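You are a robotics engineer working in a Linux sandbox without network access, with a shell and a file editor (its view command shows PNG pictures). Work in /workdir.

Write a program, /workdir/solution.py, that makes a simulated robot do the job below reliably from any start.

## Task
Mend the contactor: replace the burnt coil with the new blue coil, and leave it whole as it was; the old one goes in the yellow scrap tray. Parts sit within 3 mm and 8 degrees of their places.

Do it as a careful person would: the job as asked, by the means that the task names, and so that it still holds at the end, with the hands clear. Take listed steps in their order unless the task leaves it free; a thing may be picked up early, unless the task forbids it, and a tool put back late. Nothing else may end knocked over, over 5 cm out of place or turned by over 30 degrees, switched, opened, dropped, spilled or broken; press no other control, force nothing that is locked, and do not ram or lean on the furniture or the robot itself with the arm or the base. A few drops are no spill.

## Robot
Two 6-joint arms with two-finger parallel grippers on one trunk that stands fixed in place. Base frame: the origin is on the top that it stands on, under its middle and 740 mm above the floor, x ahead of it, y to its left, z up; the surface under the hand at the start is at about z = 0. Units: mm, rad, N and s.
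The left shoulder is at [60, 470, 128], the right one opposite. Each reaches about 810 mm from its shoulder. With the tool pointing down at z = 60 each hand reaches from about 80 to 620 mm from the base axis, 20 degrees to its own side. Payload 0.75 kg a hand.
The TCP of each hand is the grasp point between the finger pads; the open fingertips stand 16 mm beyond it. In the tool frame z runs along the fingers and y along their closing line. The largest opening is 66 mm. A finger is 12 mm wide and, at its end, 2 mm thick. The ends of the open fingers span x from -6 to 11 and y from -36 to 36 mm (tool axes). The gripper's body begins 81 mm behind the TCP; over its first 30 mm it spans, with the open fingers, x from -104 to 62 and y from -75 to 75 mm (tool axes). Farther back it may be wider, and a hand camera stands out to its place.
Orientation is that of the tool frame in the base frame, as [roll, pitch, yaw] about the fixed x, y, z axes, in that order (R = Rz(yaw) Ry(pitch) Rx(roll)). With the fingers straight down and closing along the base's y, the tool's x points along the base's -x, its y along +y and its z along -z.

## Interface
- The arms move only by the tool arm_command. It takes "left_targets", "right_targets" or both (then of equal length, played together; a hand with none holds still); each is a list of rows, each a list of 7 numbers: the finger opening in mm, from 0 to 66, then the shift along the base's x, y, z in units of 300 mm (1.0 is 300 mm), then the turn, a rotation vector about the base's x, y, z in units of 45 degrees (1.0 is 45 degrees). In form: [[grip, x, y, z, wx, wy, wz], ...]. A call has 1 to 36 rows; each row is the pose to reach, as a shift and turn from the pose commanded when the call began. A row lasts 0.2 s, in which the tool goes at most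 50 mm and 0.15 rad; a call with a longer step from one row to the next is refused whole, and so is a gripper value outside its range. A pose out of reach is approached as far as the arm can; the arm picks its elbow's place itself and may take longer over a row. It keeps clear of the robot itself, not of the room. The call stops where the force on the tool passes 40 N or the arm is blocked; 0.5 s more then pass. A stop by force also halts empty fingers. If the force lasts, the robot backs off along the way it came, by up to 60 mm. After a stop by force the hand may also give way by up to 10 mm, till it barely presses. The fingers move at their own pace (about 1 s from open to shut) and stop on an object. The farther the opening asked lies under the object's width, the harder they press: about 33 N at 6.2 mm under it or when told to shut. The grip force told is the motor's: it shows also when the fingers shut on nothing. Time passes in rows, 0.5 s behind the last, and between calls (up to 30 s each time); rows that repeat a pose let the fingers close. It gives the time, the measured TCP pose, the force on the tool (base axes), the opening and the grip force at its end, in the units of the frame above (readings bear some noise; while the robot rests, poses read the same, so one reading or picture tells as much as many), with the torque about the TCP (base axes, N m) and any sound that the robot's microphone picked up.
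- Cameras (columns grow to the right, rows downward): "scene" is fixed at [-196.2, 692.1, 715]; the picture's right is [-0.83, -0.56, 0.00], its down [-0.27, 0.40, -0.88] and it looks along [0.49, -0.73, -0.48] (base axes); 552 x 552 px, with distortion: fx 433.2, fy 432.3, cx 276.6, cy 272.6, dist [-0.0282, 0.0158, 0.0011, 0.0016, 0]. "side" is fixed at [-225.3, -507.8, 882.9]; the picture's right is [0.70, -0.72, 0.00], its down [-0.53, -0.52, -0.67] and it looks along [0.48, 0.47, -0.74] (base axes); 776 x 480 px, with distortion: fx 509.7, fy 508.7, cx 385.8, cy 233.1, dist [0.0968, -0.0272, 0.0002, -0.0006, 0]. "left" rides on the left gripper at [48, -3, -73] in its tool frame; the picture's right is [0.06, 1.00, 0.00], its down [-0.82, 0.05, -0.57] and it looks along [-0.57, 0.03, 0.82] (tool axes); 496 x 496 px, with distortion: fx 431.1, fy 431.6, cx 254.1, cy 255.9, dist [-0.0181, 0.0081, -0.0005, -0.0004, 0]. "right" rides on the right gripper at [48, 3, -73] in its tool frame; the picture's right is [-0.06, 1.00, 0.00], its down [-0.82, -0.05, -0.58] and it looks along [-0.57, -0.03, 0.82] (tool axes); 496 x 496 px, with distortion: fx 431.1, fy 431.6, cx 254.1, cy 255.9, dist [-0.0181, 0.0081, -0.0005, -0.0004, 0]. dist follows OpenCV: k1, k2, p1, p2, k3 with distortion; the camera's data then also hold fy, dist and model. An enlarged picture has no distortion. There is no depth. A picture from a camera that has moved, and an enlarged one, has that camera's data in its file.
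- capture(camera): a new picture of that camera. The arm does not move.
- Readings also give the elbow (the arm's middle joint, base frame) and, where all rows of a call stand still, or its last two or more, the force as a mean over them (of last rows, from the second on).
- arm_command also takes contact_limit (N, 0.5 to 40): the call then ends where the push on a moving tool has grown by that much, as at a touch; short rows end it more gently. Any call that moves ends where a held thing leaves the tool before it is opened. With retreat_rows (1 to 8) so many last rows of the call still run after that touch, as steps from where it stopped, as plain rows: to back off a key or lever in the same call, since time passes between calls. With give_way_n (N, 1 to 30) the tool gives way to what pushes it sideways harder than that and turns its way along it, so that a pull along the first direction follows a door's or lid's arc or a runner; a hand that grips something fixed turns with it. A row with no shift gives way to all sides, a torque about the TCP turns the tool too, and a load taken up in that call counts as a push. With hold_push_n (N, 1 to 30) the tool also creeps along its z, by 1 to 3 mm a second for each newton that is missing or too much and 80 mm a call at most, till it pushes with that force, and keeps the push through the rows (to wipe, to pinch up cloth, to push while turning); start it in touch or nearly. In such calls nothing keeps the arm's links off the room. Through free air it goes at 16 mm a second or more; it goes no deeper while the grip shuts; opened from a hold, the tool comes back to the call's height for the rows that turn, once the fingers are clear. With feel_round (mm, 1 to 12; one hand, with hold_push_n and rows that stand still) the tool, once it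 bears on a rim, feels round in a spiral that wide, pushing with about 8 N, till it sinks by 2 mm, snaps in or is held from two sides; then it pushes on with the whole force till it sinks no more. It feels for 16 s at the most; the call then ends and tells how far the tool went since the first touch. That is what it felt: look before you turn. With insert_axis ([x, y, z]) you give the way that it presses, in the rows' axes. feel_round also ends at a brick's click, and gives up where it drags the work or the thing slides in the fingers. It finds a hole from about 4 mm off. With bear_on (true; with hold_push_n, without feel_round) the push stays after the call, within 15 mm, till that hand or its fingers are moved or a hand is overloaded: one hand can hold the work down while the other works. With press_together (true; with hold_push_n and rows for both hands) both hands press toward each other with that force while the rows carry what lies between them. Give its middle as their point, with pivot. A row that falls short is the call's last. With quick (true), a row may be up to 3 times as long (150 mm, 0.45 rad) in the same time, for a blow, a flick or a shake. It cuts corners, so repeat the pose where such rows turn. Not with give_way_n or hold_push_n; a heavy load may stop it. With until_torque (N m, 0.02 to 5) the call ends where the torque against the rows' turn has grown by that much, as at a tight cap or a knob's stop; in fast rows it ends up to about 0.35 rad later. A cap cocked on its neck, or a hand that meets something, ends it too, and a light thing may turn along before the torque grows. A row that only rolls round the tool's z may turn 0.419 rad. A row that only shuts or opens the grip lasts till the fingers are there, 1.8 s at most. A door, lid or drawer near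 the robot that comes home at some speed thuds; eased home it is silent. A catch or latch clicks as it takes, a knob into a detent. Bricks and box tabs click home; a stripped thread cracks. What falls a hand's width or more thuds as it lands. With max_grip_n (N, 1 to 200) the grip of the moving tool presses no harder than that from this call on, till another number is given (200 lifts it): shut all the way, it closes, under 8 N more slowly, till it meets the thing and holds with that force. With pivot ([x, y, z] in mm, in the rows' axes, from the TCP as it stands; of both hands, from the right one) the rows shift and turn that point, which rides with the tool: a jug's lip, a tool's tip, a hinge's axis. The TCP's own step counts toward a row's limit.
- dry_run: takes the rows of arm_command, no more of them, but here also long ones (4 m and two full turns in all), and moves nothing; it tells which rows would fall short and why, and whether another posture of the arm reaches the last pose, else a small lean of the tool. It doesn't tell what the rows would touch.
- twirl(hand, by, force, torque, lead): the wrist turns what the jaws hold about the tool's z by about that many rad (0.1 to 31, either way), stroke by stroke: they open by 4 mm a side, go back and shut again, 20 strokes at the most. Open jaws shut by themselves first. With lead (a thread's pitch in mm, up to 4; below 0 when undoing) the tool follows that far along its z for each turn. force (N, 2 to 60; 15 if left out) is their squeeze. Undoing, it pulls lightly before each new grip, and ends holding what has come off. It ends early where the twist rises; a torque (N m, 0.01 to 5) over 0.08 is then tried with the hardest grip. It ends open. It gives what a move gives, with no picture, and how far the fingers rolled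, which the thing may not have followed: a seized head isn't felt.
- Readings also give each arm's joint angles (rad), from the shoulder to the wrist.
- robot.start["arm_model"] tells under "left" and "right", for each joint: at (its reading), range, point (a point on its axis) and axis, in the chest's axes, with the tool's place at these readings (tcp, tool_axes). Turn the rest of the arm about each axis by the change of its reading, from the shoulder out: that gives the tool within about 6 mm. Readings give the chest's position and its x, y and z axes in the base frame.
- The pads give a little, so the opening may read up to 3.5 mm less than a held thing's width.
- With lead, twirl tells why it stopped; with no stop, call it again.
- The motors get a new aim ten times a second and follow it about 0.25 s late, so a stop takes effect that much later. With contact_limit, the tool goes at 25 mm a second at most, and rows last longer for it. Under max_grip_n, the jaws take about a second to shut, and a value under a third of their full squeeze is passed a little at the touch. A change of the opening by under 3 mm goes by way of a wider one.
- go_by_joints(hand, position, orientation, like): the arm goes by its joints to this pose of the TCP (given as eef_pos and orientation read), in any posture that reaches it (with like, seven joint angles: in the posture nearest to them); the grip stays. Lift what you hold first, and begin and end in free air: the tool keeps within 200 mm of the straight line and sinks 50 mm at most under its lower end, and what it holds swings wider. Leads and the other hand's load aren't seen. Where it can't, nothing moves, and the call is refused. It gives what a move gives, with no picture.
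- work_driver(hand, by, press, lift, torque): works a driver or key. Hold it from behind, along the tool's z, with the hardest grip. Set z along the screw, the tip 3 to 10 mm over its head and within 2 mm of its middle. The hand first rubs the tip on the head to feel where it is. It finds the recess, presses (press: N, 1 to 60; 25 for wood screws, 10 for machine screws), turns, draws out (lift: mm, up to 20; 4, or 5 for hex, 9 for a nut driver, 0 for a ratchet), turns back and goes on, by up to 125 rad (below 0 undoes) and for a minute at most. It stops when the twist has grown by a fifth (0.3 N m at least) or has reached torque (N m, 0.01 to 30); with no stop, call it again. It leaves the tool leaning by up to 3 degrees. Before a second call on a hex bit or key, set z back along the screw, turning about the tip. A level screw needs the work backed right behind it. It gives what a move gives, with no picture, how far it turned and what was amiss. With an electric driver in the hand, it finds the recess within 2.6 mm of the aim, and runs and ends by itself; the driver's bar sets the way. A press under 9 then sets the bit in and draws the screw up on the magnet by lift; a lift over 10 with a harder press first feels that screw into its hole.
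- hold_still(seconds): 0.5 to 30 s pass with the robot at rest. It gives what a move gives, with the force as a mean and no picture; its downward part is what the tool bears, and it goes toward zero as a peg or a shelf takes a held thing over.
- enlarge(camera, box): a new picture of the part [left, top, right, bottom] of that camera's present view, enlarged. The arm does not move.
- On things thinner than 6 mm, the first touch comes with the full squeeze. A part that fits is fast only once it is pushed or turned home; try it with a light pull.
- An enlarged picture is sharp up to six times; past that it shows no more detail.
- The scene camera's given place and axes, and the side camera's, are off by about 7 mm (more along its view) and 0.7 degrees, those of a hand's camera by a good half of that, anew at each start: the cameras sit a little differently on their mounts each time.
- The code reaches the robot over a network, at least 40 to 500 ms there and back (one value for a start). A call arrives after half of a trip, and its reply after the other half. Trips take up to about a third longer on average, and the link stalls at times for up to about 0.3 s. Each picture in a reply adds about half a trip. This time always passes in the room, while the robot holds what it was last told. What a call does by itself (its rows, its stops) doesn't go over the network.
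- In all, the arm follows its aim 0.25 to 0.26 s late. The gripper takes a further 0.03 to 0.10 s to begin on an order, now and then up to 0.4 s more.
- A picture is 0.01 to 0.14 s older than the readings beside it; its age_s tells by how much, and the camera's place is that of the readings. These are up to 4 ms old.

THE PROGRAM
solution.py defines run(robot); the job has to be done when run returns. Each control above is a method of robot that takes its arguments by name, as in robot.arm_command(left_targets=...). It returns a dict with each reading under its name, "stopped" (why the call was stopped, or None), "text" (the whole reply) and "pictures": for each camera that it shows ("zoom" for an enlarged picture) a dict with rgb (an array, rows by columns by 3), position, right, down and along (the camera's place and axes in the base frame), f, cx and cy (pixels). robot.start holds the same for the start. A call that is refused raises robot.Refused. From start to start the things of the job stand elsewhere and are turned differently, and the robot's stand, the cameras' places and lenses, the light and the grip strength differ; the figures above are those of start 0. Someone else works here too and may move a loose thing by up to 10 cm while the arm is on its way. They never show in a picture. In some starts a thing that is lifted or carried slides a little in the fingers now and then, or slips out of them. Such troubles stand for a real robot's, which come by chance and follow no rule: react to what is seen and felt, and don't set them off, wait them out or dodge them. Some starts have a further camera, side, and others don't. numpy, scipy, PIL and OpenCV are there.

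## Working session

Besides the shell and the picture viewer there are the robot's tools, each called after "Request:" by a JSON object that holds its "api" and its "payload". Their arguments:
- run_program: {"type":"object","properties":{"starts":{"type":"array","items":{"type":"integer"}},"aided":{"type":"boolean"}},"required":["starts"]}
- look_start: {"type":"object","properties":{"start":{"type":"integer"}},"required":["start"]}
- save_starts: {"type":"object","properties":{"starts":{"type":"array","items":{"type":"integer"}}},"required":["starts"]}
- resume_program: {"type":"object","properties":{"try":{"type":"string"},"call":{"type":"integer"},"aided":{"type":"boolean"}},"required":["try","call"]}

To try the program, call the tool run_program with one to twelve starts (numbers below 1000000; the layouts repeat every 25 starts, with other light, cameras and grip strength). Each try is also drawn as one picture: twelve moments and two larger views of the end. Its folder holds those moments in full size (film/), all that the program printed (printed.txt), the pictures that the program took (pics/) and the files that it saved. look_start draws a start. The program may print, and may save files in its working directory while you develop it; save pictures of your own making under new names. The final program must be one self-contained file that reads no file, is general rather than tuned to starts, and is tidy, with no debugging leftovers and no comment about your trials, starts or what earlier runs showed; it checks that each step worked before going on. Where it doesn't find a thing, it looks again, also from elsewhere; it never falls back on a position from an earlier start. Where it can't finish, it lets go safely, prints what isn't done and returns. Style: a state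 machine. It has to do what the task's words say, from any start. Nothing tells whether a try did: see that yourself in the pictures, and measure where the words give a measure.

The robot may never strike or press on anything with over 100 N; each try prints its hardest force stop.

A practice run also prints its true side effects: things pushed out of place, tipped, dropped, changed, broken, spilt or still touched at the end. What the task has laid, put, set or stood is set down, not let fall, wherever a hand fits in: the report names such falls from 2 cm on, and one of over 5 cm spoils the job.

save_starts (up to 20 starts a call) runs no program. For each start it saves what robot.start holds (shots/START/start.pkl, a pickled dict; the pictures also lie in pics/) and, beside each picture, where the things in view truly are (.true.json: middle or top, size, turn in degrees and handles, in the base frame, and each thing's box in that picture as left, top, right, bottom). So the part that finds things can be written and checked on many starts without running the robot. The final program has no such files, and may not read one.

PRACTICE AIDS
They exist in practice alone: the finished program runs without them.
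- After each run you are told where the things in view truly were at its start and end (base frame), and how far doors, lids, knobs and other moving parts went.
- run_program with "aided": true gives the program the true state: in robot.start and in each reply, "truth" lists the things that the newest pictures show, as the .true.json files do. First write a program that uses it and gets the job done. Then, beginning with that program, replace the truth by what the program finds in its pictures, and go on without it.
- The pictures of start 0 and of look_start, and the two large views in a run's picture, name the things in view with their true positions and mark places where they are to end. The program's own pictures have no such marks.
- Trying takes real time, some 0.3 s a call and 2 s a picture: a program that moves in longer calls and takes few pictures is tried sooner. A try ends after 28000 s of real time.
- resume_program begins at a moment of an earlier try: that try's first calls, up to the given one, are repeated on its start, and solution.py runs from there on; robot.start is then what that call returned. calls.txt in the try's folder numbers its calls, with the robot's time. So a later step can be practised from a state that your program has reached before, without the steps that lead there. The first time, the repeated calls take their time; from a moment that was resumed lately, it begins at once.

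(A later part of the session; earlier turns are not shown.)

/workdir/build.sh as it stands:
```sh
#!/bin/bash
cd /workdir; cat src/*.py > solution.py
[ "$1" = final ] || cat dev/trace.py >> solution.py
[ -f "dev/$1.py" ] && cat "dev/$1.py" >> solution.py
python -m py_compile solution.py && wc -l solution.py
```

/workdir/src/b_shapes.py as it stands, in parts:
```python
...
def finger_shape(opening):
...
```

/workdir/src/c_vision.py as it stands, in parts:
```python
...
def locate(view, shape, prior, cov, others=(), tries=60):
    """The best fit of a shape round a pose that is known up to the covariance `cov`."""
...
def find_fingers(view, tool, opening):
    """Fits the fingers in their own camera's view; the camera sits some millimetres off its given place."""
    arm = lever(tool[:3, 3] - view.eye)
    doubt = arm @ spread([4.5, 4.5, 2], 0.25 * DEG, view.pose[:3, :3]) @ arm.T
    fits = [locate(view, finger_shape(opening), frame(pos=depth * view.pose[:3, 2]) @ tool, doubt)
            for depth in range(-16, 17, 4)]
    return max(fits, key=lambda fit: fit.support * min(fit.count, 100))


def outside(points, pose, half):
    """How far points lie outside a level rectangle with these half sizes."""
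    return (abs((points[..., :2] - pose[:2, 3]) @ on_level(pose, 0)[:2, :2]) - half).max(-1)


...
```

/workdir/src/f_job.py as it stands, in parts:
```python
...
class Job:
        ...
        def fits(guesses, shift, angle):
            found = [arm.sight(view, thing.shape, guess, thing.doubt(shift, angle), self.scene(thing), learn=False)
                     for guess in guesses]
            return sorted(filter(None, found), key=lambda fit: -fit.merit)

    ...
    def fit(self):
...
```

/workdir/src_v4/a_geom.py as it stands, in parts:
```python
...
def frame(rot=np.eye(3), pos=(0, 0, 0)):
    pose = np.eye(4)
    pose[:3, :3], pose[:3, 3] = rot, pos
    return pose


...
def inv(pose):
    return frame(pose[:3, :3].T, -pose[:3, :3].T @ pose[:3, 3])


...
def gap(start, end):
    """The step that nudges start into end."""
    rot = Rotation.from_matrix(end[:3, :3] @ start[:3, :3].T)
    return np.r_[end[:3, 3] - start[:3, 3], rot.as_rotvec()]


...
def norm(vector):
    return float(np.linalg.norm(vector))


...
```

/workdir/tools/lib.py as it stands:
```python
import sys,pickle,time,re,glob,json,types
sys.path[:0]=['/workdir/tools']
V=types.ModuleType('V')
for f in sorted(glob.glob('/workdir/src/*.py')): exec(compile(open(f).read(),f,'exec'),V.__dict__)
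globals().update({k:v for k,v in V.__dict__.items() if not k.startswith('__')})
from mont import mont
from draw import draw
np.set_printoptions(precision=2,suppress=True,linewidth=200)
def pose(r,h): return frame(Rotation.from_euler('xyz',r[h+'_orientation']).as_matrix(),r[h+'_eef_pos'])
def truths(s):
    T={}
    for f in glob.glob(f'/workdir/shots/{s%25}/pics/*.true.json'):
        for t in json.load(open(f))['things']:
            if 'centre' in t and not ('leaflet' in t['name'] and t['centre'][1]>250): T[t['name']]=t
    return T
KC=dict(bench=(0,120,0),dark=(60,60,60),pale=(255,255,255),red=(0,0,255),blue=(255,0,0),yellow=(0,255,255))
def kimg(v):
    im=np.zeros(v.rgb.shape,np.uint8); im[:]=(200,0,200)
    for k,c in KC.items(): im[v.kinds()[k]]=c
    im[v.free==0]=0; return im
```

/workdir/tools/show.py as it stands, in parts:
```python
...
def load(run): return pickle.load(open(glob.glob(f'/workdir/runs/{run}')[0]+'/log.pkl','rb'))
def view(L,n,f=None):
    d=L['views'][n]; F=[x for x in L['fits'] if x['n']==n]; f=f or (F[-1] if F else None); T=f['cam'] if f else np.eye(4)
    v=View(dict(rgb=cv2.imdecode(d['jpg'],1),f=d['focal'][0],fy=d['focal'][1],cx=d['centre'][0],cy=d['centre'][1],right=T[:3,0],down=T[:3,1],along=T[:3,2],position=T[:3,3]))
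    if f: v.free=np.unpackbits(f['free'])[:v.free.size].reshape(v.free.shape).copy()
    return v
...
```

```bash
cd /workdir; sed -n 1,400p src/f_job.py
```

```text
# ---------------------------------------------------------------- the job

HALF_TURN = level(yaw=math.pi)
STAND_OFF = frame(pos=(30, 0, -65))         # from a grasp to where the camera has the part in full view
TRAY_FLOOR = 4.0
SURVEY_POINTS = ((250, -70), (380, -300), (200, -290), (80, -190), (150, 10), (380, -90), (260, 100), (110, 130),
                 (260, -400), (380, 100), (200, 240))
DRAG_OPENING, DRAG_LENGTH = 26.0, 45.0
MOST_SETBACKS = 10


class Thing:
    """A loose thing and its heights.

    Of its foot in the contactor: `seat`, and `entry` where it first meets a rim. Over its foot: `grip` of the TCP,
    `flank` where its long sides begin, and `skirt` of the hollow under it.
    """

    def __init__(self, name, shape, size, kind, seat=None, entry=None, grip=None, flank=0.0, skirt=0.0):
        self.name, self.shape, self.size, self.kind = name, shape, np.array(size, float), kind
        self.seat, self.entry, self.grip, self.flank, self.skirt = seat, entry, grip, flank, skirt
        self.to_middle = frame(pos=(0, 0, self.size[2] / 2))
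        self.overturn = frame(turn([math.pi, 0, 0]), (0, 0, self.size[2] + skirt))
        self.pose = None
        self.flat = True            # false while it may lie any way round, or on top of something
        self.reversible = False     # whether either side may be up

    def found_at(self, pose):
        """Of the poses that look like this one, takes the upright one that is nearest to the last."""
        last = pose if self.pose is None else self.pose
        twins = [pose, pose @ self.overturn] if self.reversible else [pose]
        pose = max(twins + [twin @ HALF_TURN for twin in twins],
                   key=lambda twin: 6 * twin[2, 2] + 2 * twin[:3, 0] @ last[:3, 0] + twin[:3, 2] @ last[:3, 2])
        self.pose = on_level(pose, 0) if self.flat else pose

    def doubt(self, shift, angle):
        if self.flat:
            return spread([shift, shift, 0.6], np.array([0.3, 0.3, angle]) * DEG)
        return spread(shift, angle * DEG)

    def width(self, approach):
        return (self.size - UP * self.skirt)[abs(approach[:3, 1]).argmax()]

    def centre(self, across):
        """The point that comes to lie midway between fingers that close along an axis."""
        return UP * (self.size[2] + self.skirt * abs(across[2])) / 2

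    def approach(self, down=-UP, across=(0, -1, 0), lean=0, shift=0, shallower=0):
        """The pose, in this thing's frame, of a tool that comes from a direction and closes along an axis."""
        across = np.array(across, float)
        along = unit(down - (down @ across) * across)
        depth = self.size[2] / 2 - self.grip - abs(lean) / 16 - shallower
        return (frame(np.c_[np.cross(across, along), across, along], self.centre(across))
                @ frame(turn([0, lean * DEG, 0]), (shift, 0, depth + FINGERTIP)) @ frame(pos=(-3, 0, -FINGERTIP)))

    def approaches(self, down, rolls=(0,)):
        """All ways to take it from about this direction, as (cost, approach), the plainest first.

        Fingers that come with a roll turn the thing square to themselves as they close.
        """
        ways, steps = [], (0, -12, 12, -24, 24)
        for axis, side in itertools.product(np.flatnonzero((self.size < OPEN - 8) & (abs(down) < 0.75)), (-1, 1)):
            plain = self.approach(down, side * np.eye(3)[axis])
            length, width, height = self.size @ abs(plain[:3, :3]) / 2
            height -= self.flank * max(plain[2, 2], 0)
            for lean, shift, shallower in itertools.product(steps, steps + (-38, 38), (0, 4, 8)):
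                overlap = height + FINGERTIP + self.size[2] / 2 - self.grip - shallower
                approach, pivot = self.approach(down, plain[:3, 1], lean, shift, shallower), FINGERTIP - overlap / 2
                cost = (0.6 * (abs(lean) + abs(shift)) + 2 * shallower + 8 * (axis != 1)
                        + 60 * (not from_top(approach)) + 40 * (approach[2, 0] < -0.6))
                ways += [(cost + 1.5 * abs(roll), backed(approach @ frame(turn([roll * DEG, 0, 0]), UP * pivot), pivot))
                         for roll in rolls
                         if abs(shift) < length - 12 and overlap - width * math.tan(abs(roll) * DEG) > 6]
        return sorted(ways, key=lambda way: way[0])

    def squared(self, approach):
        """The approach as it is once the fingers have closed."""
        across = np.round(approach[:3, 1])
        off = (self.centre(across) - approach[:3, 3]) @ across
        return nudge(approach, np.r_[off * across, np.cross(approach[:3, 1], across)])


def from_top(approach):
    """Whether a part that is taken this way can be stood on its foot."""
    return approach[2, 2] < -math.cos(32 * DEG)


class State(Enum):
    SURVEY = auto()
    AIM = auto()
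    FIND = auto()
    DRAG = auto()
    GRASP = auto()
    LIFT = auto()
    OFFER = auto()
    RELEASE = auto()
    PARK = auto()
    SCRAP = auto()
    FIT = auto()
    CHECK = auto()
    RECOVER = auto()
    FINISH = auto()
    GIVE_UP = auto()
    END = auto()


class Job:
    def __init__(self, robot):
        self.robot = robot
        self.left, self.right = Arm(robot, 'left'), Arm(robot, 'right')
        self.room = Room()
        self.housing, self.bench = housing_shape(), (bench_shape(), level())
        self.cover = Thing('arc cover', cover_shape(), (112, 54, 24), 'pale', 78, 85.2, 22, 8.2, 8.2)
        self.armature = Thing('armature', armature_shape(), (101, 32, 24), 'red', 60, 75.5, 22, 9.7)
        self.retainer = Thing('retainer', retainer_shape(), (52, 36, 9), 'pale', 46, 55, 18.7)
        self.burnt = Thing('burnt coil', coil_shape('burnt', 'brown', 'steel'), (50, 44, 26), 'dark', 20, 55, 28.5)
        self.new = Thing('new coil', coil_shape('blue', 'blue', 'brass'), (50, 44, 26), 'blue', 20, 55, 28.5)
        self.tray = Thing('scrap tray', tray_shape(), (130, 110, 30), 'yellow')
        self.retainer.reversible = True
        self.stack = [self.burnt, self.retainer, self.armature, self.cover]
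        self.things = self.stack + [self.new, self.tray]
        self.steps = [(self.cover, State.PARK), (self.armature, State.PARK), (self.retainer, State.PARK),
                      (self.burnt, State.SCRAP), (self.new, State.FIT), (self.retainer, State.FIT),
                      (self.armature, State.FIT), (self.cover, State.FIT)]
        self.hand = self.right
        self.approach = None    # the pose of the tool in the frame of the part that it is to take
        self.blocked = []       # places at which a part did not get down to the bench
        self.hindered = []      # poses of the tool at which it did not get hold of a part
        self.setbacks = 0
        self.surveyed = False

    @property
    def part(self):
        return self.steps[0][0]

    @property
    def goal(self):
        return self.steps[0][1]

    @property
    def other(self):
        return self.left if self.hand is self.right else self.right

    def run(self):
        handlers = {State.SURVEY: self.survey, State.AIM: self.aim, State.FIND: self.find, State.DRAG: self.drag,
                    State.GRASP: self.grasp, State.LIFT: self.lift, State.OFFER: self.offer,
                    State.RELEASE: self.release, State.PARK: self.park, State.SCRAP: self.scrap, State.FIT: self.fit,
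                    State.CHECK: self.check, State.RECOVER: self.recover, State.FINISH: self.finish,
                    State.GIVE_UP: self.give_up}
        state = State.SURVEY
        while state is not State.END:
            try:
                state = handlers[state]()
            except (Setback, self.robot.Refused) as setback:
                print(f'{state.name}: {setback}')
                state = State.END if state is State.GIVE_UP else State.RECOVER

    # ---- looking

    def seat(self, part):
        return raised(self.room.housing, part.seat)

    def seated(self, but=None):
        return [(part.shape, self.seat(part)) for part in self.stack if part is not but]

    def loose(self, but=None):
        skipped = self.stack + [but, self.left.load, self.right.load]
        return [thing for thing in self.things if thing not in skipped and thing.pose is not None]

    def scene(self, but=None):
        """The contactor and what lies about, as (shape, pose)."""
        loose = [(thing.shape, thing.pose) for thing in self.loose(but)]
        return [(self.housing, self.room.housing)] + self.seated(but) + loose

    def on_contactor(self, pose):
        return pose[2, 3] > 10 and outside(pose[:3, 3], self.room.housing, BODY) < 0

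    def look(self, arm):
        """A picture from a hand's camera. It measures how the load is held and recalibrates on the contactor."""
        view = arm.look()
        if arm.load:
            self.measure_hold(arm, view)
            view.hide_box(arm.pose @ arm.hold, arm.load.size)
        if norm(view.eye - arm.landmark[:3, 3]) < 420:
            arm.sight(view, self.housing, arm.landmark, spread(0.2, 0.05 * DEG), self.seated(), True)
        if arm is self.right:
            self.room.housing = arm.landmark
            self.room.chart(view)
        return view

    def measure_hold(self, arm, view):
        tool = arm.pose
        for shift, angle in (([2, 0.7, 3], [1, 3, 1]), ([6, 1, 7], [2, 10, 2])):
            doubt = spread(shift, np.array(angle) * DEG, tool[:3, :3])
            fit = locate(view, arm.load.shape, tool @ arm.hold, doubt, self.scene())
            if fit.good:
                arm.hold = inv(tool) @ fit.pose
                return

    def see(self, arm, view, thing, shift, angle):
        """Measures a thing near where it was last; tells whether it is there."""
        prior, others = thing.pose, self.scene(thing)
        if thing in self.stack:
            prior, shift, angle = self.seat(thing), 1.2, 1.5
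        if thing is self.other.load:
            held = inv(self.other.hold)
            others.append((gripper_shape(thing.width(held)), prior @ held))
        fit = arm.sight(view, thing.shape, prior, thing.doubt(shift, angle), others)
        if fit:
            thing.pose = on_level(fit.pose, prior[2, 3]) if thing.flat else fit.pose
        return fit is not None

    def on_bench(self, points):
        return (self.room.leaflet_gaps(points) > 0) & (outside(points, self.room.housing, BODY) > 4)

    def guesses(self, view, thing):
        """Poses at which a view may show a thing: flat on the bench, or however it fell."""
        if thing.flat:
            turns = (0, math.pi / 2)[:1 + (thing.size[0] < 1.3 * thing.size[1])]
            return [guess @ level(yaw=yaw) for guess in patches(view, thing.kind, thing.size, 0)
                    if self.on_bench(guess[:3, 3]) for yaw in turns]
        floors = [(0, self.on_bench(np.dstack([MAP, 0 * MAP[..., 0]])))]
        floors += [(height, outside(MAP, self.room.housing, BODY) < 0) for height in (self.new.entry, HOUSING[2])]
        floors += [(other.size[2], outside(MAP, other.pose, other.size[:2] / 2) < 0) for other in self.loose(thing)]
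        points = spots(view, thing.kind, thing.size, floors, thing.pose[:3, 3])
        fallen_back = [raised(self.room.housing, height) for height in np.arange(thing.seat, thing.entry + 6, 5)]
        return [thing.pose] + fallen_back + tumbles(view, thing.kind, thing.shape, thing.size, points)

    def likely(self, view, thing, fit):
        """Whether a fit is well borne out, has the thing's colour, and rests on something."""
        space = nearest(apply(fit.pose, thing.shape.points), self.scene(thing) + [self.bench])
        rests = thing.flat or (abs(space) < 3 + view.depth(fit.pose[:3, 3]) / 40 and fit.merit > 18)
        return (rests and fit.support > 0.7 and fit.count > 0.45 * len(Edges(view, thing.shape, fit.pose).points)
                and view.share(thing.kind, fit.pose, thing.size) > 0.3)

    def spot(self, arm, view, thing):
        """Finds a thing anywhere in a view; tells whether it did."""
        def fits(guesses, shift, angle):
            found = [arm.sight(view, thing.shape, guess, thing.doubt(shift, angle), self.scene(thing), learn=False)
                     for guess in guesses]
            return sorted(filter(None, found), key=lambda fit: -fit.merit)

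        if not thing.flat:
            self.room.hide_leaflet(view)
            hide_known(view, self.scene(thing))
        found = fits(self.guesses(view, thing), 5, 6 if thing.flat else 10)
        if not thing.flat:
            found += fits([fit.pose @ thing.overturn for fit in found[:3]], 2, 4)
        found = [fit for fit in found if self.likely(view, thing, fit)]
        if not found:
            return False
        pose = max(found, key=lambda fit: fit.merit).pose
        if thing is self.burnt and pose[2, 2] < 0.7:    # as scrap it may go either side up
            thing.shape, thing.reversible = coil_shape('burnt', 'brown'), True
        sunk, sight = min(apply(pose, thing.shape.points)[:, 2].min(), 0), pose[:3, 3] - view.eye
        thing.found_at(frame(pos=-sight * sunk / sight[2]) @ pose)
        return True

    def use(self, arm):
        """Makes this the working hand, and gets the other out of its way."""
        if arm is not self.hand:
            self.rest(self.hand)
        self.hand = arm

    def rest(self, arm):
        self.room.travel(arm, downward(arm.shoulder[0] + 250, 0.85 * arm.shoulder[1], 230, 0))

    def overlook(self, point, height=290):
        """A view of a point on the bench from whichever hand gets there, or None."""
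        for arm in (self.right, self.left):
            pose = self.room.viewpoint(arm, np.r_[point, 0], height, 24 * DEG)
            if pose is not None:
                self.use(arm)
                self.room.travel(arm, pose)
                return self.look(arm)
        return None

    def leads(self, thing):
        """Points of the bench worth a look: where the thing was, where fixed cameras hint, and all over."""
        last = [] if thing.pose is None else [thing.pose[:2, 3]]
        yield from last * 2
        for camera in [name for name in ('scene', 'side') if name in self.robot.start['pictures']]:
            view = View(self.robot.capture(camera=camera)['pictures'][camera])
            for guess in patches(view, thing.kind, thing.size, 0, 2):
                if self.room.leaflet_gaps(guess[:3, 3]) > -20:
                    yield guess[:2, 3]
        yield from sorted(SURVEY_POINTS, key=lambda point: sum(norm(point - place) for place in last))

    def search(self, thing):
        for count, point in enumerate(self.leads(thing)):
            view = self.overlook(point, 290 if count else 220)
            if view and self.spot(self.hand, view, thing):
                return
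        raise Setback(f'cannot find the {thing.name}')

    def review(self, part):
        """Looks whether anything else has come to lie beside a part."""
        view = self.overlook(part.pose[:2, 3], 250)
        for thing in self.loose(part):
            if view and thing.flat:
                self.spot(self.hand, view, thing)

    def find_contactor(self):
        arm, whole = self.right, self.housing
        for part in self.stack:
            whole = whole.joined(part.shape, part.seat)
        for point in SURVEY_POINTS:
            pose = self.room.viewpoint(arm, np.r_[point, 50], 270, 26 * DEG)
            if pose is None:
                continue
            self.room.travel(arm, pose)
            view = arm.look()
            for guess in patches(view, 'pale', self.cover.size, self.cover.seat, 5):
                facing = guess[:2, 0] @ (arm.shoulder[:2] - guess[:2, 3]) > 0
                arm.set_landmark(guess if facing else guess @ HALF_TURN, 15, 8)
                if arm.sight(view, whole, arm.landmark, spread(0.2, 0.05 * DEG), (), True):
                    self.room.housing = arm.landmark
                    return
        raise Setback('cannot find the contactor')

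    # ---- planning

    def ease(self, part, pose, beside_housing=True):
        """The room that the right hand has to take a part from a pose and put it straight in."""
        ways = (pose, pose @ HALF_TURN)[:1 + (part is self.new)]
        return max(self.room.margin_to_work(self.right, way @ part.approach(), beside_housing) for way in ways)

    def handy(self, arm, approach):
        """Whether the part, taken this way, can go straight in. Only a coil may go in either way round."""
        along = abs(approach[0, 0]) if self.part in (self.new, self.burnt) else approach[0, 0]
        return arm is self.right and min(along, -approach[2, 2]) > math.cos(9 * DEG) and norm(approach[:2, 3]) < 8

    def gape(self, part, approach):
        """The opening that leaves the fingers most room and nothing else between them, and that room."""
        if part in self.stack:
            return OPEN, np.inf
        tool, width, others = part.pose @ approach, part.width(approach), self.scene(part)
        rooms = {OPEN: -np.inf}
        for opening in (OPEN, width + 22, width + 12, width + 7):
            if opening <= OPEN and max(rooms.values()) < 3.5 and clear_stroke(tool, opening, width, others):
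                rooms[opening] = clearance(tool, opening, others + [self.bench, (part.shape, part.pose)])
        return max(rooms.items(), key=lambda item: item[1] + item[0] / 50)

    def failures(self, part, approach):
        return sum(miss(part.pose @ approach, pose) < 10 for pose in self.hindered)

    def choose_grasp(self, part):
        """The hand and the approach that take a part with most ease, or None."""
        if part in self.stack:
            return self.right, part.approach()
        best, least = None, 220
        for cost, approach in part.approaches(-part.pose[2, :3], (0, -12, 12, -24, 24)):
            if cost > least:
                break
            tool, room = part.pose @ approach, self.gape(part, approach)[1]
            cost += 8 * max(3 - room, 0) + 30 * self.failures(part, approach)
            for arm in (self.right, self.left):
                spare = self.room.margin_to_work(arm, tool, False)
                total = (cost + 25 * (not self.handy(arm, approach)) + 1.2 * abs(arm.wrist_roll(tool))
                         + 8 * max(-spare, 0) + 0.15 * max(25 - spare, 0))
                if total < least and spare > -14 and room > -2.5:
                    best, least = (arm, approach), total
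        return best

    def choose_drag(self, part):
        """A hand, its pose with the fingertips just over a part, and the shift that gives that part more room."""
        points, others = apply(part.pose, part.shape.points), self.scene(part)

        def room(shift):
            return sum(min(nearest(moved, others), self.room.leaflet_gaps(moved).min(), 25)
                       for moved in (points + share * shift for share in (0.2, 0.5, 1)))

        def ease(arm, tool, shift):
            end = frame(pos=shift) @ tool
            return min(self.room.margin_to_work(arm, tool), self.room.margin(arm, end),
                       clearance(tool, DRAG_OPENING, others) - 3, 5) + 0.3 * room(shift) - 10 * tool[2, 2]
        down = -part.pose[2, :3]
        along = np.eye(3)[np.argmax(part.size * (abs(down) < 0.75))]
        tools = [part.pose @ part.approach(down, side * along, lean) for side in (-1, 1) for lean in range(-30, 31, 15)]
        tools = [raised(tool, points[:, 2].max() + 10 - apply(tool, UP * FINGERTIP)[2]) for tool in tools]
        shifts = sorted((turn(UP * yaw * DEG) @ (DRAG_LENGTH, 0, 0) for yaw in range(0, 360, 20)), key=room)[-3:]
        return max(itertools.product((self.right, self.left), tools, shifts), key=lambda way: ease(*way))

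    def choose_meeting(self, giver):
        """How the other hand is to take the giver's load from its top, and where the load is to be for that."""
        part, held = giver.load, inv(giver.hold)
        solids = [(gripper_shape(part.width(held)), held)]

        def effort(way):
            cost, approach = way
            room = min(clearance(approach, opening, solids) for opening in (OPEN, part.width(approach)))
            return cost - 5 * approach[:3, 0] @ held[:3, 0] + 8 * max(8 - room, 0) + 30 * self.failures(part, approach)
        approach = min(part.approaches(-UP), key=effort)[1]
        across = np.array([0, -np.sign(giver.shoulder[1]), 0])
        rot = Rotation.align_vectors([across, -across - UP, UP],
                                     [held[:3, 2], approach[:3, 2], held[:3, 0] + approach[:3, 0]], [20, 1, 0.2])[0]
        steepness = -rot.apply(approach[:3, 2])[2]
        return approach, frame(rot.as_matrix(), MEETING + (140 * steepness - 40) * across) @ inv(part.to_middle)

    def places(self, part, rim):
```

```bash
cd /workdir; sed -n 400,770p src/f_job.py; cat dev/trace.py dev/drop.py tools/t27.py
```

```text
    def places(self, part, rim):
        """Poses on bare bench with a rim round the part and the fingers, as (cost, pose), the cheapest first."""
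        taken = self.blocked + [(self.room.housing, HOUSING[:2] / 2)]
        taken += [(thing.pose, np.maximum(thing.size[:2] / 2, (0, 42))) for thing in self.loose(part)]
        points, found = MAP[::4, ::4], []
        distance = np.linalg.norm(points - self.room.housing[:2, 3], axis=2)
        reached = np.linalg.norm(points - self.right.shoulder[:2], axis=2) < LONGEST_REACH - 15
        for swing in (0, -45, 45, 90):
            yaw = yaw_of(self.room.housing) + swing * DEG
            room = self.room.open_places(np.array([part.size[0] / 2, 39]) + rim, yaw, taken)[::4, ::4]
            cost, usable = distance + abs(swing) - 3 * np.minimum(room, 12), reached & (room > 0)
            found += [(price, point, yaw) for price, point in zip(cost[usable], points[usable])]
        for price, point, yaw in sorted(found, key=lambda place: place[0]):
            yield price, level(*point, 0, yaw)

    def choose_place(self, arm):
        """A place for the load, from where the right hand can take it up again with ease."""
        part, best, least = arm.load, None, np.inf
        for rim, needed in ((11, 3), (4, -2)):
            for cost, pose in self.places(part, rim):
                if cost > least or norm(pose[:2, 3] - arm.shoulder[:2]) > LONGEST_REACH:
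                    continue
                again = self.ease(part, pose)
                for pose in (pose, pose @ HALF_TURN)[:1 + (part is self.new)]:
                    tool = pose @ inv(arm.hold)
                    spare = min(self.room.margin_to_work(arm, tool), again)
                    total = cost + 2 * max(20 - spare, 0) + 8 * abs(arm.wrist_roll(tool) - arm.wrist_roll(arm.pose))
                    if spare > needed and total < least:
                        best, least = pose, total
            if best is not None:
                return best
        raise Setback(f'no bare place for the {part.name}')

    def choose_place_in_tray(self, arm):
        def ease(pose):
            tool = pose @ inv(arm.hold)
            return (min(self.room.margin_to_work(arm, tool), 15) - 0.4 * norm(pose[:2, 3] - self.tray.pose[:2, 3])
                    - 4 * abs(arm.wrist_roll(tool) - arm.wrist_roll(arm.pose)))
        return max((raised(self.tray.pose @ level(*shift, 0, yaw * DEG), TRAY_FLOOR)
                    for shift in itertools.product((-16, 0, 16), (-8, 0, 8)) for yaw in range(0, 360, 30)), key=ease)

    # ---- handling

    def close_in(self, arm, distance, tolerance):
        """Brings the open fingers to so far short of their grasp on the part, looking after each move."""
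        part = self.part
        for _ in range(4):
            target = backed(part.pose @ self.approach, distance)
            if distance and part.flat:
                arm.move(target, 15)
            elif arm.follow(arm.line(arm.pose, target, 5), contact_limit=20):
                raise Setback(f'the fingers met something at the {part.name}')
            if not arm.settle(target, tolerance):
                raise Setback(f'the fingers do not get to the {part.name}')
            if not self.see(arm, self.look(arm), part, 2, 2):
                raise Setback(f'the {part.name} is no longer under the hand')
            if miss(arm.pose, backed(part.pose @ self.approach, distance)) < tolerance + 0.6:
                return

    def align(self, arm, height, tolerance, tries):
        """Brings the load over the middle of the contactor, looking after each move."""
        for _ in range(tries):
            arm.move(raised(self.room.housing, height) @ inv(arm.hold), 10)
            self.look(arm)
            error = gap(arm.pose @ arm.hold, raised(self.room.housing, height))
            if max(norm(error[:2]), abs(error[2]) / 3, 40 * norm(error[3:])) < tolerance:
                return

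    def set_down(self, arm, place):
        """Lowers the load onto a flat place and lets go of it; tells whether it got down there."""
        arm.move(raised(place, 36) @ inv(arm.hold), 12)
        self.look(arm)
        arm.follow(arm.line(arm.pose, raised(place, 8) @ inv(arm.hold), 5), contact_limit=16)
        for _ in range(2):
            arm.press(3, 1.6)
            if (arm.pose @ arm.hold)[2, 3] > place[2, 3] + 5:
                self.look(arm)
            if (arm.pose @ arm.hold)[2, 3] < place[2, 3] + 5:
                part = arm.load
                arm.let_go(min(part.width(inv(arm.hold)) + 14, OPEN))
                part.pose, part.flat = on_level(part.pose, place[2, 3]), True
                return True
        return False

    def depth_left(self, arm):
        self.look(arm)
        return (arm.pose @ arm.hold)[2, 3] - arm.load.seat

    def enter(self, arm):
        """Works the load past the rim at its entry; tells whether it is in."""
        part = arm.load
        rim = part.entry - part.seat - 2.5
        arm.move(raised(self.room.housing, part.entry - 5) @ inv(arm.hold), 5)
        for _ in range(4):
            if self.depth_left(arm) < rim:
                return tilt_of(arm.pose @ arm.hold) < 4 * DEG
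            arm.press(3, 1.2, self.seat(part) @ inv(arm.hold))
        if self.depth_left(arm) > rim and part.size[0] < 60:
            arm.press(8, 0.4, feel_round=4)
        return self.depth_left(arm) < rim

    def press_home(self, arm):
        """Presses the load down to its seat, where the cover has to snap in; tells whether it got there."""
        left = (arm.pose @ arm.hold)[2, 3] - arm.load.seat
        for force in (5, 10, 18):
            arm.press(force, 1.6 + max(left, 0) / 14)
            left = self.depth_left(arm)
            if left < 1.5 and (arm.load is not self.cover or 'snap' in arm.sounds):
                return True
        return False

    def single_out(self):
        """Leaves at most the working hand with a load, and the other one out of its way."""
        if self.other.load or not self.hand.load:
            self.hand.let_go()
        if self.other.load:
            self.hand = self.other
        self.rest(self.other)

    def restack(self, parts):
        self.stack = parts
        self.room.top = max([HOUSING[2]] + [part.seat + part.size[2] for part in parts])

    def unseat(self, part):
        """Notes that a part is not where it should be, and may lie any way round."""
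        self.restack([other for other in self.stack if other is not part])
        part.flat = False

    # ---- states

    def survey(self):
        """Finds the contactor, the leaflet behind it, the tray, the new coil and the free bench."""
        self.rest(self.left)
        self.find_contactor()
        middle = self.room.housing[:3, 3]
        self.room.travel(self.right, self.room.housing @ frame(pos=(110, 0, 185)) @ DOWN)
        self.look(self.right)
        for side in (0, -100, 60):
            self.room.travel(self.right, downward(middle[0] - 40, middle[1] + side, 230, 0))
            if self.room.find_leaflet(self.look(self.right)):
                break
        self.left.set_landmark(self.room.housing, 2, 0.5)
        for point in SURVEY_POINTS[1:5]:
            view = self.overlook(point)
            for thing in (self.tray, self.new):
                if view and thing.pose is None:
                    self.spot(self.hand, view, thing)
        for thing in (self.tray, self.new):
            if thing.pose is None:
                self.search(thing)
        if self.ease(self.new, self.new.pose, False) < 3:
            self.steps.insert(0, (self.new, State.PARK))
        self.surveyed = True
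        return State.AIM

    def aim(self):
        """Begins a step; measures the tray while the hand is still empty."""
        if not self.steps:
            return State.FINISH
        if self.goal is not State.SCRAP:
            return State.FIND
        for _ in range(3):
            view = self.overlook(self.tray.pose[:2, 3], 200)
            if view and self.see(self.hand, view, self.tray, 8, 4):
                return State.FIND
            if not (view and self.spot(self.hand, view, self.tray)):
                self.search(self.tray)
        raise Setback('cannot get a close look at the tray')

    def find(self):
        """Brings a hand over the step's part and measures where that is."""
        part = self.part
        if part in self.stack:
            part.pose = self.seat(part)
        for _ in range(4):
            choice = self.choose_grasp(part)
            if (choice is None or len(self.hindered) > 1) and not self.on_contactor(part.pose):
                return State.DRAG
            if choice is None:
                raise Setback(f'no hand can reach the {part.name}')
            arm, self.approach = choice
            self.use(arm)
            self.room.travel(arm, part.pose @ self.approach @ STAND_OFF)
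            view, expected = self.look(arm), part.pose
            if part.flat and self.see(arm, view, part, 6, 5):
                return State.GRASP
            if part in self.stack:
                self.unseat(part)
            if not self.spot(arm, view, part):
                self.search(part)
            elif miss(part.pose, expected) < 9:
                return State.GRASP
        raise Setback(f'cannot get a close look at the {part.name}')

    def drag(self):
        """Sets the fingertips on a part that is hemmed in, and slides it out into the open."""
        part = self.part
        arm, tool, shift = self.choose_drag(part)
        self.hindered.clear()
        if self.room.margin(arm, tool) < -14:
            raise Setback(f'no hand can reach the {part.name}')
        self.use(arm)
        self.room.travel(arm, tool)
        arm.set_fingers(DRAG_OPENING)
        arm.move(tool, 8)
        arm.settle(tool, 2)
        arm.press(4, 2.4)
        arm.follow(arm.line(arm.pose, frame(pos=shift) @ arm.pose, 4), hold_push_n=4, insert_axis=[0, 0, -1])
        part.pose, part.flat = frame(pos=shift) @ part.pose, False
        arm.move(raised(arm.pose, 30), 8)
        return State.RECOVER

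    def grasp(self):
        arm, part, approach = self.hand, self.part, self.approach
        hover = FINGERTIP + 12 - apply(inv(approach), box_corners(part.size))[:, 2].min()
        opening = self.gape(part, approach)[0]
        if opening < OPEN or not part.flat:
            arm.move(backed(part.pose @ approach, max(-(inv(part.pose @ approach) @ arm.pose)[2, 3], hover)), 15)
        if opening < OPEN:
            arm.set_fingers(opening)
        self.hindered.append(part.pose @ approach)
        self.close_in(arm, hover, 3.0)
        self.close_in(arm, 0, 1.6)
        arm.set_fingers(0)
        if not -4.5 < arm.reading('opening') - part.width(approach) < 1.5:
            raise Setback(f'the fingers did not get the {part.name}')
        self.hindered.clear()
        short = (inv(arm.pose) @ part.pose @ approach)[:3, 3] * (1, 0, 1)
        arm.load, arm.hold = part, frame(pos=short) @ inv(part.squared(approach))
        return State.RELEASE if self.other.load else State.LIFT

    def lift(self):
        arm, part = self.hand, self.part
        self.restack([other for other in self.stack if other is not part])
        if self.on_contactor(part.pose):
            arm.move(raised(arm.pose, max(part.entry - part.pose[2, 3], 0) + 8), 4)
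        else:
            arm.move(raised(arm.pose, 25), 6)
        self.look(arm)
        if part is self.new and arm.hold[0, 0] < 0:
            arm.hold = arm.hold @ HALF_TURN
        if not from_top(arm.hold):
            return State.OFFER
        ready = self.handy(arm, inv(arm.hold)) if self.goal is State.FIT else arm is self.right
        return self.goal if ready else State.PARK

    def offer(self):
        """Holds up a part that had fallen over, and brings the other hand to take it from its top."""
        giver, taker, part = self.hand, self.other, self.part
        self.approach, meeting = self.choose_meeting(giver)
        self.room.travel(giver, self.room.station(giver))
        giver.reach(meeting @ inv(giver.hold))
        self.look(giver)
        part.pose, self.hand = giver.pose @ giver.hold, taker
        ready = part.pose @ self.approach @ STAND_OFF
        self.room.travel(taker, self.room.station(taker))
        taker.reach(nudge(ready, [0, 70 * np.sign(taker.shoulder[1]), 0, 0, 0, 0]))
        taker.move(ready, 20)
        if not self.see(taker, self.look(taker), part, 8, 6):
            raise Setback(f'cannot make out the {part.name} in the {giver.side} hand')
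        return State.GRASP

    def release(self):
        """The hand that offered the part lets go of it."""
        self.other.let_go()
        self.rest(self.other)
        return State.PARK

    def park(self):
        arm, part = self.hand, self.part
        for _ in range(3):
            place = self.choose_place(arm)
            self.room.travel(arm, place @ inv(arm.hold))
            if self.set_down(arm, place):
                return State.CHECK if self.goal is State.PARK else State.AIM
            self.blocked.append((place, part.size[:2] / 2))
        raise Setback(f'something is in the way of the {part.name}')

    def scrap(self):
        arm, tray = self.hand, self.tray
        place = self.choose_place_in_tray(arm)
        self.room.travel(arm, raised(place, CRUISE) @ inv(arm.hold))
        if self.look(arm).overlap(tray.kind, tray.pose, tray.size) < 0.6:
            raise Setback('the tray is no longer under the hand')
        if not self.set_down(arm, place):
            raise Setback('the burnt coil does not get down into the tray')
        self.burnt.flat = False
        return State.CHECK

    def fit(self):
        arm, part = self.hand, self.part
        self.room.travel(arm, self.seat(part) @ inv(arm.hold))
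        self.look(arm)
        for _ in range(3):
            self.align(arm, part.entry + 18, 2.5, 2)
            self.align(arm, part.entry + 5, 1.0, 4)
            arm.sounds = ''
            if self.enter(arm) and self.press_home(arm):
                arm.let_go()
                part.flat = True
                self.restack(self.stack + [part])
                return State.CHECK
        raise Setback(f'the {part.name} does not go in')

    def check(self):
        """Looks whether the part is where the step was to bring it."""
        arm, part = self.hand, self.part
        over = downward(*part.pose[:2, 3], part.pose[2, 3] + part.size[2] + 65, heading_of(arm.pose))
        self.room.travel(arm, over @ frame(pos=(35, 0, 0)))
        view = self.look(arm)
        if not self.see(arm, view, part, 3, 3):
            self.unseat(part)
            raise Setback(f'the {part.name} is not where it was put')
        if self.goal is State.FIT and norm(part.pose[:2, 3] - self.room.housing[:2, 3]) > 1.8:
            raise Setback(f'the {part.name} sits off its place')
        view.hide_box(part.pose, part.size)
        if self.goal is State.SCRAP and view.overlap(self.tray.kind, self.tray.pose, self.tray.size) < 0.6:
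            raise Setback('the burnt coil is not in the tray')
        self.steps.pop(0)
        self.setbacks = 0
        return State.AIM

    def recover(self):
        """Takes stock after a setback: sets down what is held, or looks for the part anew."""
        self.setbacks += 1
        if self.setbacks > MOST_SETBACKS:
            return State.GIVE_UP
        if not self.surveyed:
            return State.SURVEY
        self.single_out()
        if self.hand.load:
            return State.PARK if from_top(self.hand.hold) else State.OFFER
        if self.steps and self.part not in self.stack:
            if self.hindered:
                self.review(self.part)
            if self.setbacks > 1 or not self.part.flat:
                self.part.flat = False
                self.search(self.part)
        return State.AIM

    def finish(self):
        self.rest(self.right)
        print('The contactor is mended and the burnt coil lies in the scrap tray.')
        return State.END

    def give_up(self):
        """Says what is left to do, and lowers what is still held onto the bench."""
        print('Not done: ' + ', '.join(f'{goal.name.lower()} the {part.name}' for part, goal in self.steps))
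        with contextlib.suppress(Setback, self.robot.Refused):
            self.single_out()
            if self.hand.load:
                self.hand.hold = inv(self.hand.load.approach())
                self.room.travel(self.hand, self.choose_place(self.hand) @ inv(self.hand.hold))
        for _ in range(2 if self.hand.load else 0):
            self.hand.press(3, 6.0)
        self.hand.let_go()
        self.rest(self.hand)
        return State.END


def run(robot):
    Job(robot).run()


# ==== development tracing (not part of the final program)
import pickle as _pk, time as _tm, traceback as _tb, sys as _sys
np.set_printoptions(precision=1, suppress=True, linewidth=200)
_L = dict(views=[], fits=[], lines=[]); _J = [None]; _T = [0, None]
def _say(*a): _L['lines'].append(f'{_T[0]:6.1f} ' + ' '.join(str(x) for x in a))
_QUIET = [0]
def _f(p, part=0): return f'({p[0,3]:.1f} {p[1,3]:.1f} {p[2,3]:.1f} y{yaw_of(p)/DEG:.1f} t{(tilt_of(p) if part else math.pi-tilt_of(p))/DEG:.1f})'
def _name(shape):
    j = _J[0]
    for k, v in (vars(j).items() if j else ()):
        if v is shape or getattr(v, 'shape', None) is shape: return k
    return 'whole' if len(shape.boxes) else 'fingers'
_vi = View.__init__
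def _vinit(self, pic):
    _vi(self, pic); self.n = len(_L['views'])
    _L['views'].append(dict(jpg=cv2.imencode('.jpg', self.rgb, [1, 97])[1], focal=self.focal, centre=self.centre, truth=_T[1], t=_T[0]))
View.__init__ = _vinit
_loc = locate
def locate(view, shape, prior, cov, others=(), **k):
    f = _loc(view, shape, prior, cov, others, **k)
    if f.count:
        g = gap(prior, f.pose)
        _L['fits'].append(dict(n=view.n, name=_name(shape), cam=view.pose.copy(), pose=f.pose, prior=prior, cov=cov, sup=f.support, count=f.count,
                               free=np.packbits(view.free), others=[(_name(s), p) for s, p in others]))
        (_QUIET[0] and f.support < 0.62) or _say(f'   v{view.n} {_name(shape)} {f.support:.2f}/{f.count}', _f(f.pose, 1), f'd {norm(g[:3]):.1f} {norm(g[3:])/DEG:.1f} m{g@np.linalg.solve(cov,g):.0f}')
    return f
_cmd = Arm.command
def _command(self, steps, **o):
    try: return _cmd(self, steps, **o)
    finally:
        _T[0] = self.reply['t']
        _say(f' {self.side[0]} #{_N[0]} {'cmd'} n{len(steps)} g{self.grip:.0f}', _f(self.pose), f"o{self.reading('opening'):.1f} F", np.array(self.reading('ft_force')),
             ' '.join(f'{k[:4]}={v}' for k, v in o.items() if k != 'insert_axis'), (self.reply['stopped'] or '')[:150],
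             ' | '.join(l for l in self.reply['text'].split('\n') if not l.startswith(('left', 'right', 'chest', 't:', 'stopped', 'truth')))[:260])
Arm.command = _command
_sw = Arm.swing
def _swing(self, target):
    try: return _sw(self, target)
    finally:
        _T[0] = self.reply['t']
        _say(f' {self.side[0]} #{_N[0]} swing', _f(self.pose), np.array(self.reading('joint angles')), (self.reply['stopped'] or '')[:150])
Arm.swing = _swing
_sp = Job.spot
def _spot(self, arm, view, thing):
    t0 = _tm.process_time(); snap = None
    if not thing.flat:
        a = {k: v for k, v in vars(arm).items() if k not in ('robot', 'load')}; a['reply'] = {k: v for k, v in a['reply'].items() if k != 'pictures'}
        snap = dict(n=view.n, cam=view.pose.copy(), free=np.packbits(view.free), arm=_pk.loads(_pk.dumps(a)), room=dict(vars(self.room), bare=None), thing=thing.name,
                    things={t.name: (t.pose, t.flat) for t in self.things}, stack=[t.name for t in self.stack], truth=dict(_TR))
        _L.setdefault('snaps', []).append(snap)
    _QUIET[0] = 1
    try: found = _sp(self, arm, view, thing)
    finally: _QUIET[0] = 0
    if snap: snap['found'] = thing.pose if found else None
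    _say('  SPOT', f'v{view.n}', thing.name, _f(thing.pose @ thing.to_middle, 1) if found else 'no', f'{_tm.process_time() - t0:.0f}s')
    return found
Job.spot = _spot
_cg = Job.choose_grasp
def _choose(self, part):
    r = _cg(self, part)
    if r is None: _say('  GRIP none'); return None
    arm, a = r
    if part not in self.stack:
        tool = part.pose @ a
        _say('  GRIP', arm.side, 'across', a[:3, 1], 'along', a[:3, 2], 'at', a[:3, 3], f'gape {np.array(self.gape(part, a))} spare {self.room.margin_to_work(arm, tool, False):.0f}')
    return arm, a
Job.choose_grasp = _choose
_cd = Job.choose_drag
def _chd(self, part):
    r = _cd(self, part); _say('  GRIP drag', r[0].side, _f(r[1]), r[2], f'margin {self.room.margin(r[0], r[1]):.0f}'); return r
Job.choose_drag = _chd
def _wrap(name):
    fn = getattr(Job, name)
    def w(self, *a):
        _J[0] = self; _say('==', name.upper(), self.steps[0][0].name if self.steps else '')
        try: return fn(self, *a)
        except Exception as e: _say('!!', repr(e)); raise
    setattr(Job, name, w)
for _s in State:
    if hasattr(Job, _s.name.lower()): _wrap(_s.name.lower())
_N = [0]
class _Robot:
    def __init__(s, r): s.r = r; s.start = r.start; s.Refused = r.Refused
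    def __getattr__(s, k):
        def call(**a):
            _N[0] += 1; r = getattr(s.r, k)(**a)
            if 'truth' in r:
                if k == 'capture':
                    for t in r['truth']:
                        if 'centre' in t and any(w in t['name'] for w in ('coil', 'arc', 'armat', 'tray')):
                            key = t['name']; val = (t['centre'], t['yaw'], t.get('tilt'))
                            if _TR.get(key) != val: _TR[key] = val; _say('      TRUE', key, *val)
                _T[1] = r['truth']
            return r
        return call
_TR = {}
_run = run
def run(robot):
    t0 = _tm.process_time()
    try: _run(_Robot(robot))
    except Exception: print(_tb.format_exc()[-900:]); _say(_tb.format_exc())
    j = _J[0]
    if j: _L['room'] = dict(vars(j.room)); _say('offsets', j.right.state[:6] / DEG, j.left.state[:6] / DEG)
    _say('cpu', round(_tm.process_time() - t0), 'pictures', len(_L['views']))
    open('trace.txt', 'w').write('\n'.join(_L['lines'])); _pk.dump(_L, open('log.pkl', 'wb'))


# ==== practice only: lets a part fall on the way, to try the recovery
_DROP = dict(rng=None, armed=None, p=0.6, left=4, nasty=0.7)
_cmd2 = Arm.command
def _rows(self, steps, k):
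    rows = [[float(v) for v in (self.grip if i < k else 66, *s[:3] / 300, *s[3:] / (45 * DEG))] for i, s in enumerate(steps)]
    self.reply = self.robot.arm_command(**{f'{self.side}_targets': rows})
def _dropping(self, steps, **o):
    d = _DROP; j = _J[0]
    if d['rng'] is None: d['rng'] = np.random.default_rng(int(abs(self.robot.start['right_ft_force'][0] * 977 + self.robot.start['right_eef_pos'][0] * 1310)))
    rng = d['rng']
    if not (j.left.load or j.right.load): d['armed'] = None
    elif d['armed'] is None:
        d['armed'] = rng.uniform(15, 220) if d['left'] and rng.random() < d['p'] and self.load and self.load.flat else 1e9
    if self.load and not o:
        way = np.cumsum([norm(b[:3] - a[:3]) for a, b in zip([np.zeros(6)] + list(steps), steps)])
        if way[-1] > d['armed']:
            k = int((way > d['armed']).argmax()); d['left'] -= 1; d['armed'] = 1e9
            if rng.random() < d['nasty']:
                _rows(self, list(steps[:k + 1]), 99)
                up = max(0, (150 if outside(self.pose[:3, 3], j.room.housing, BODY) < 70 else 105) - self.pose[2, 3]) + rng.uniform(0, 15)
                axis = self.pose[:3, 0] * rng.choice([-1, 1]) + 0.4 * rng.normal() * self.pose[:3, 1]
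                step = np.r_[0, 0, up, unit(axis) * rng.uniform(35, 58) * DEG]
                _rows(self, paced([step * [1, 1, 1, 0, 0, 0], step]), 99)
                _say('DROP nasty', self.load.name, _f(self.pose @ self.hold, 1))
                _rows(self, [np.zeros(6)] * 3, 0)
                _rows(self, paced([step * [0, 0, 0, -1, -1, -1]]), 0)
            else:
                _rows(self, (list(steps) + [steps[-1]] * 2)[:k + 3], k)
                _say('DROP', self.load.name, _f(self.pose @ self.hold, 1))
            self.slack[:] = 0
            lost, self.load = self.load, None; self.grip = 66
            lost.pose, lost.flat = self.pose @ self.hold, False
            raise Setback(f'the {lost.name} slipped out of the fingers')
        d['armed'] -= way[-1]
    return _cmd2(self, steps, **o)
Arm.command = _dropping
MOST_SETBACKS = 7
from show import *
import multiprocessing as mp
def one(run):
    L=load(run); out=[]; rng=np.random.default_rng(1)
    for n in (0,1):
        f=[x for x in L['fits'] if x['n']==n and x['name']=='fingers'][0]; v=view(L,n,f); v.free[3:-3,3:-3]=1
        t0=time.process_time(); g=find_fingers(v,f['prior'],66.0); dt=time.process_time()-t0; bad=0; worst=0
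        for k in range(4):
            h=find_fingers(v,frame(pos=rng.normal(size=3)*5)@frame(f['prior'][:3,:3],g.pose[:3,3]),66.0); e=norm(gap(h.pose,g.pose)[:3]); bad+=e>1; worst=max(worst,e)
        out.append((run,n,f['sup'],g.support,g.count,(inv(f['prior'])@g.pose)[:3,3],norm(gap(f['pose'],g.pose)[:3]),bad,worst,dt))
    return out
if __name__=='__main__':
    runs={d.split('start')[1]:d.split('/')[-1] for d in sorted(glob.glob('/workdir/runs/0[23]*')) if glob.glob(d+'/log.pkl')}
    with mp.get_context('spawn').Pool(2) as p: R=sum(p.map(one,list(runs.values())),[])
    print(len(R),'cpu',np.mean([r[9] for r in R]),'bad',sum(r[7] for r in R),'of',4*len(R),'std',np.array([r[5] for r in R]).std(0))
    for r in R:
        if r[3]<0.93 or r[6]>0.4 or r[7]: print(r[0],r[1],f'{r[2]:.2f}->{r[3]:.2f}/{r[4]}',r[5],f'moved {r[6]:.1f} bad {r[7]} {r[8]:.1f}')
```

```bash
cd /workdir; cat tools/show.py; ps aux | grep python | head; cd tools; cat > t28.py <<'E'
from show import *
for run in sys.argv[1:]:
    L=load(run)
    for n in (0,1):
        f=[x for x in L['fits'] if x['n']==n and x['name']=='fingers'][0]; v=view(L,n,f); v.free[3:-3,3:-3]=1
        t0=time.process_time(); g=find_fingers(v,f['prior'],66.0); dt=time.process_time()-t0
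        print(run,n,f"{f['sup']:.2f}->{g.support:.2f}/{g.count}",(inv(f['prior'])@g.pose)[:3,3].round(1),f"moved {norm(gap(f['pose'],g.pose)[:3]):.1f} cpu {dt:.1f}",flush=True)
E
OMP_NUM_THREADS=1 timeout 300 python t28.py 032_start95 023_start52 024_start53 026_start61 032_start96
```

```text
from lib import *
# show.py run cols scale n[:name] ...
SH=dict(housing=housing_shape(),cover=cover_shape(),armature=armature_shape(),retainer=retainer_shape(),burnt=coil_shape('burnt','brown','steel'),new=coil_shape('blue','blue','brass'),tray=tray_shape())
def load(run): return pickle.load(open(glob.glob(f'/workdir/runs/{run}')[0]+'/log.pkl','rb'))
def view(L,n,f=None):
    d=L['views'][n]; F=[x for x in L['fits'] if x['n']==n]; f=f or (F[-1] if F else None); T=f['cam'] if f else np.eye(4)
    v=View(dict(rgb=cv2.imdecode(d['jpg'],1),f=d['focal'][0],fy=d['focal'][1],cx=d['centre'][0],cy=d['centre'][1],right=T[:3,0],down=T[:3,1],along=T[:3,2],position=T[:3,3]))
    if f: v.free=np.unpackbits(f['free'])[:v.free.size].reshape(v.free.shape).copy()
    return v
if __name__=='__main__':
    ims=[]
    for a in sys.argv[3:]:
        if 'start' in a: L=load(a); continue
        n,_,name=a.partition(':'); n=int(n); F=[x for x in L['fits'] if x['n']==n and x['name']==name]
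        f=max(F,key=lambda x:x['sup']*x['count']) if F else None; v=view(L,n,f)
        ims.append(draw(V,v,[(SH[name],f['pose'])] if f else [],float(sys.argv[2]),0.75,text=f"{a} "+(f"{f['sup']:.2f}/{f['count']}" if f else '')))
    cv2.imwrite('/workdir/view/a.png',mont(ims,int(sys.argv[1])))
agent     8657  0.0  0.0   4320  2648 ?        S    02:44   0:00 grep python
032_start95 0 1.00->1.00/190 [-1.9  0.6  4.4] moved 0.2 cpu 6.1
032_start95 1 0.77->0.99/195 [-5.   3.1 11.3] moved 12.8 cpu 5.0
023_start52 0 0.49->0.96/138 [ 7.7  1.8 -6.5] moved 5.6 cpu 6.0
023_start52 1 0.98->0.98/171 [-1.  -5.5 -0.8] moved 0.1 cpu 5.2
024_start53 0 0.74->0.99/198 [-9.7 -0.5  9.7] moved 10.0 cpu 5.2
024_start53 1 0.98->0.98/184 [ 0.3 -4.   2.1] moved 0.2 cpu 6.1
026_start61 0 0.67->0.99/136 [ 7.8  1.  -7. ] moved 11.1 cpu 6.4
026_start61 1 1.00->1.00/185 [-3.6 -1.9  2.7] moved 0.1 cpu 3.8
032_start96 0 0.97->0.98/161 [ 2.6  1.7 -2. ] moved 0.0 cpu 4.8
032_start96 1 0.77->0.96/204 [-4.8 -3.   9.7] moved 11.1 cpu 5.0
```

```bash
cd /workdir; python - <<'E'
import re
p='src/c_vision.py'; s=open(p).read()
old=s[s.index("    fits = [locate(view, finger_shape(opening), frame(pos=depth"):s.index("def outside(")]
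new='''    fits = []
    for depth in sorted(range(-16, 17, 4), key=abs):
        fits.append(locate(view, finger_shape(opening), frame(pos=depth * view.pose[:3, 2]) @ tool, doubt))
        if fits[-1].support > 0.96 and fits[-1].count > 120:
            break
    return max(fits, key=lambda fit: fit.support * min(fit.count, 100))


'''
s=s.replace(old,new); open(p,'w').write(s)
E
./build.sh; cat tools/lib.py | head -20; cd tools; OMP_NUM_THREADS=1 timeout 300 python t28.py 032_start95 023_start52 024_start53 026_start61 032_start96; cat rec.py
```

```text
2005 solution.py
import sys,pickle,time,re,glob,json,types
sys.path[:0]=['/workdir/tools']
V=types.ModuleType('V')
for f in sorted(glob.glob('/workdir/src/*.py')): exec(compile(open(f).read(),f,'exec'),V.__dict__)
globals().update({k:v for k,v in V.__dict__.items() if not k.startswith('__')})
from mont import mont
from draw import draw
np.set_printoptions(precision=2,suppress=True,linewidth=200)
def pose(r,h): return frame(Rotation.from_euler('xyz',r[h+'_orientation']).as_matrix(),r[h+'_eef_pos'])
def truths(s):
    T={}
    for f in glob.glob(f'/workdir/shots/{s%25}/pics/*.true.json'):
        for t in json.load(open(f))['things']:
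            if 'centre' in t and not ('leaflet' in t['name'] and t['centre'][1]>250): T[t['name']]=t
    return T
KC=dict(bench=(0,120,0),dark=(60,60,60),pale=(255,255,255),red=(0,0,255),blue=(255,0,0),yellow=(0,255,255))
def kimg(v):
    im=np.zeros(v.rgb.shape,np.uint8); im[:]=(200,0,200)
    for k,c in KC.items(): im[v.kinds()[k]]=c
    im[v.free==0]=0; return im
032_start95 0 1.00->0.99/190 [-1.9  0.6  4.4] moved 0.2 cpu 0.7
032_start95 1 0.77->0.99/195 [-4.9  3.1 11.2] moved 12.7 cpu 3.1
023_start52 0 0.49->0.96/138 [ 7.6  1.8 -6.4] moved 5.6 cpu 1.0
023_start52 1 0.98->0.98/170 [-1.  -5.5 -0.9] moved 0.0 cpu 0.5
024_start53 0 0.74->0.99/198 [-9.7 -0.5  9.7] moved 10.0 cpu 2.4
024_start53 1 0.98->0.98/184 [ 0.3 -4.   2.1] moved 0.2 cpu 0.5
026_start61 0 0.67->0.98/136 [ 7.8  1.  -7. ] moved 11.1 cpu 1.0
026_start61 1 1.00->1.00/185 [-3.6 -1.9  2.8] moved 0.0 cpu 0.5
032_start96 0 0.97->0.98/161 [ 2.6  1.7 -2. ] moved 0.0 cpu 0.5
032_start96 1 0.77->0.96/203 [-4.8 -3.   9.6] moved 11.0 cpu 2.7
import sys,glob,re
# the story of each recovery
for d in sorted(sum((glob.glob(f'/workdir/runs/{a}*') for a in sys.argv[1:]),[])):
    L=open(d+'/trace.txt').read().split('\n'); print('##',d.split('/')[-1],L[-1].strip()); on=None
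    for l in L:
        if 'slipped' in l: on=re.search(r'the (.*) slipped',l)[1].split()[-1] if 'coil' not in l else ('blue' if 'new' in l else 'burnt'); shown=0
        if 'DROP' in l or '!!' in l and 'slipped' not in l or 'Traceback' in l: print(l[:150])
        elif on:
            if 'TRUE' in l and on in l and shown<2: print(l[:150]); shown+=1
            if any(k in l for k in ('SPOT','GRIP','OFFER','RELEASE','stopped')): print(l[:170])
            if '== CHECK' in l: on=None
```

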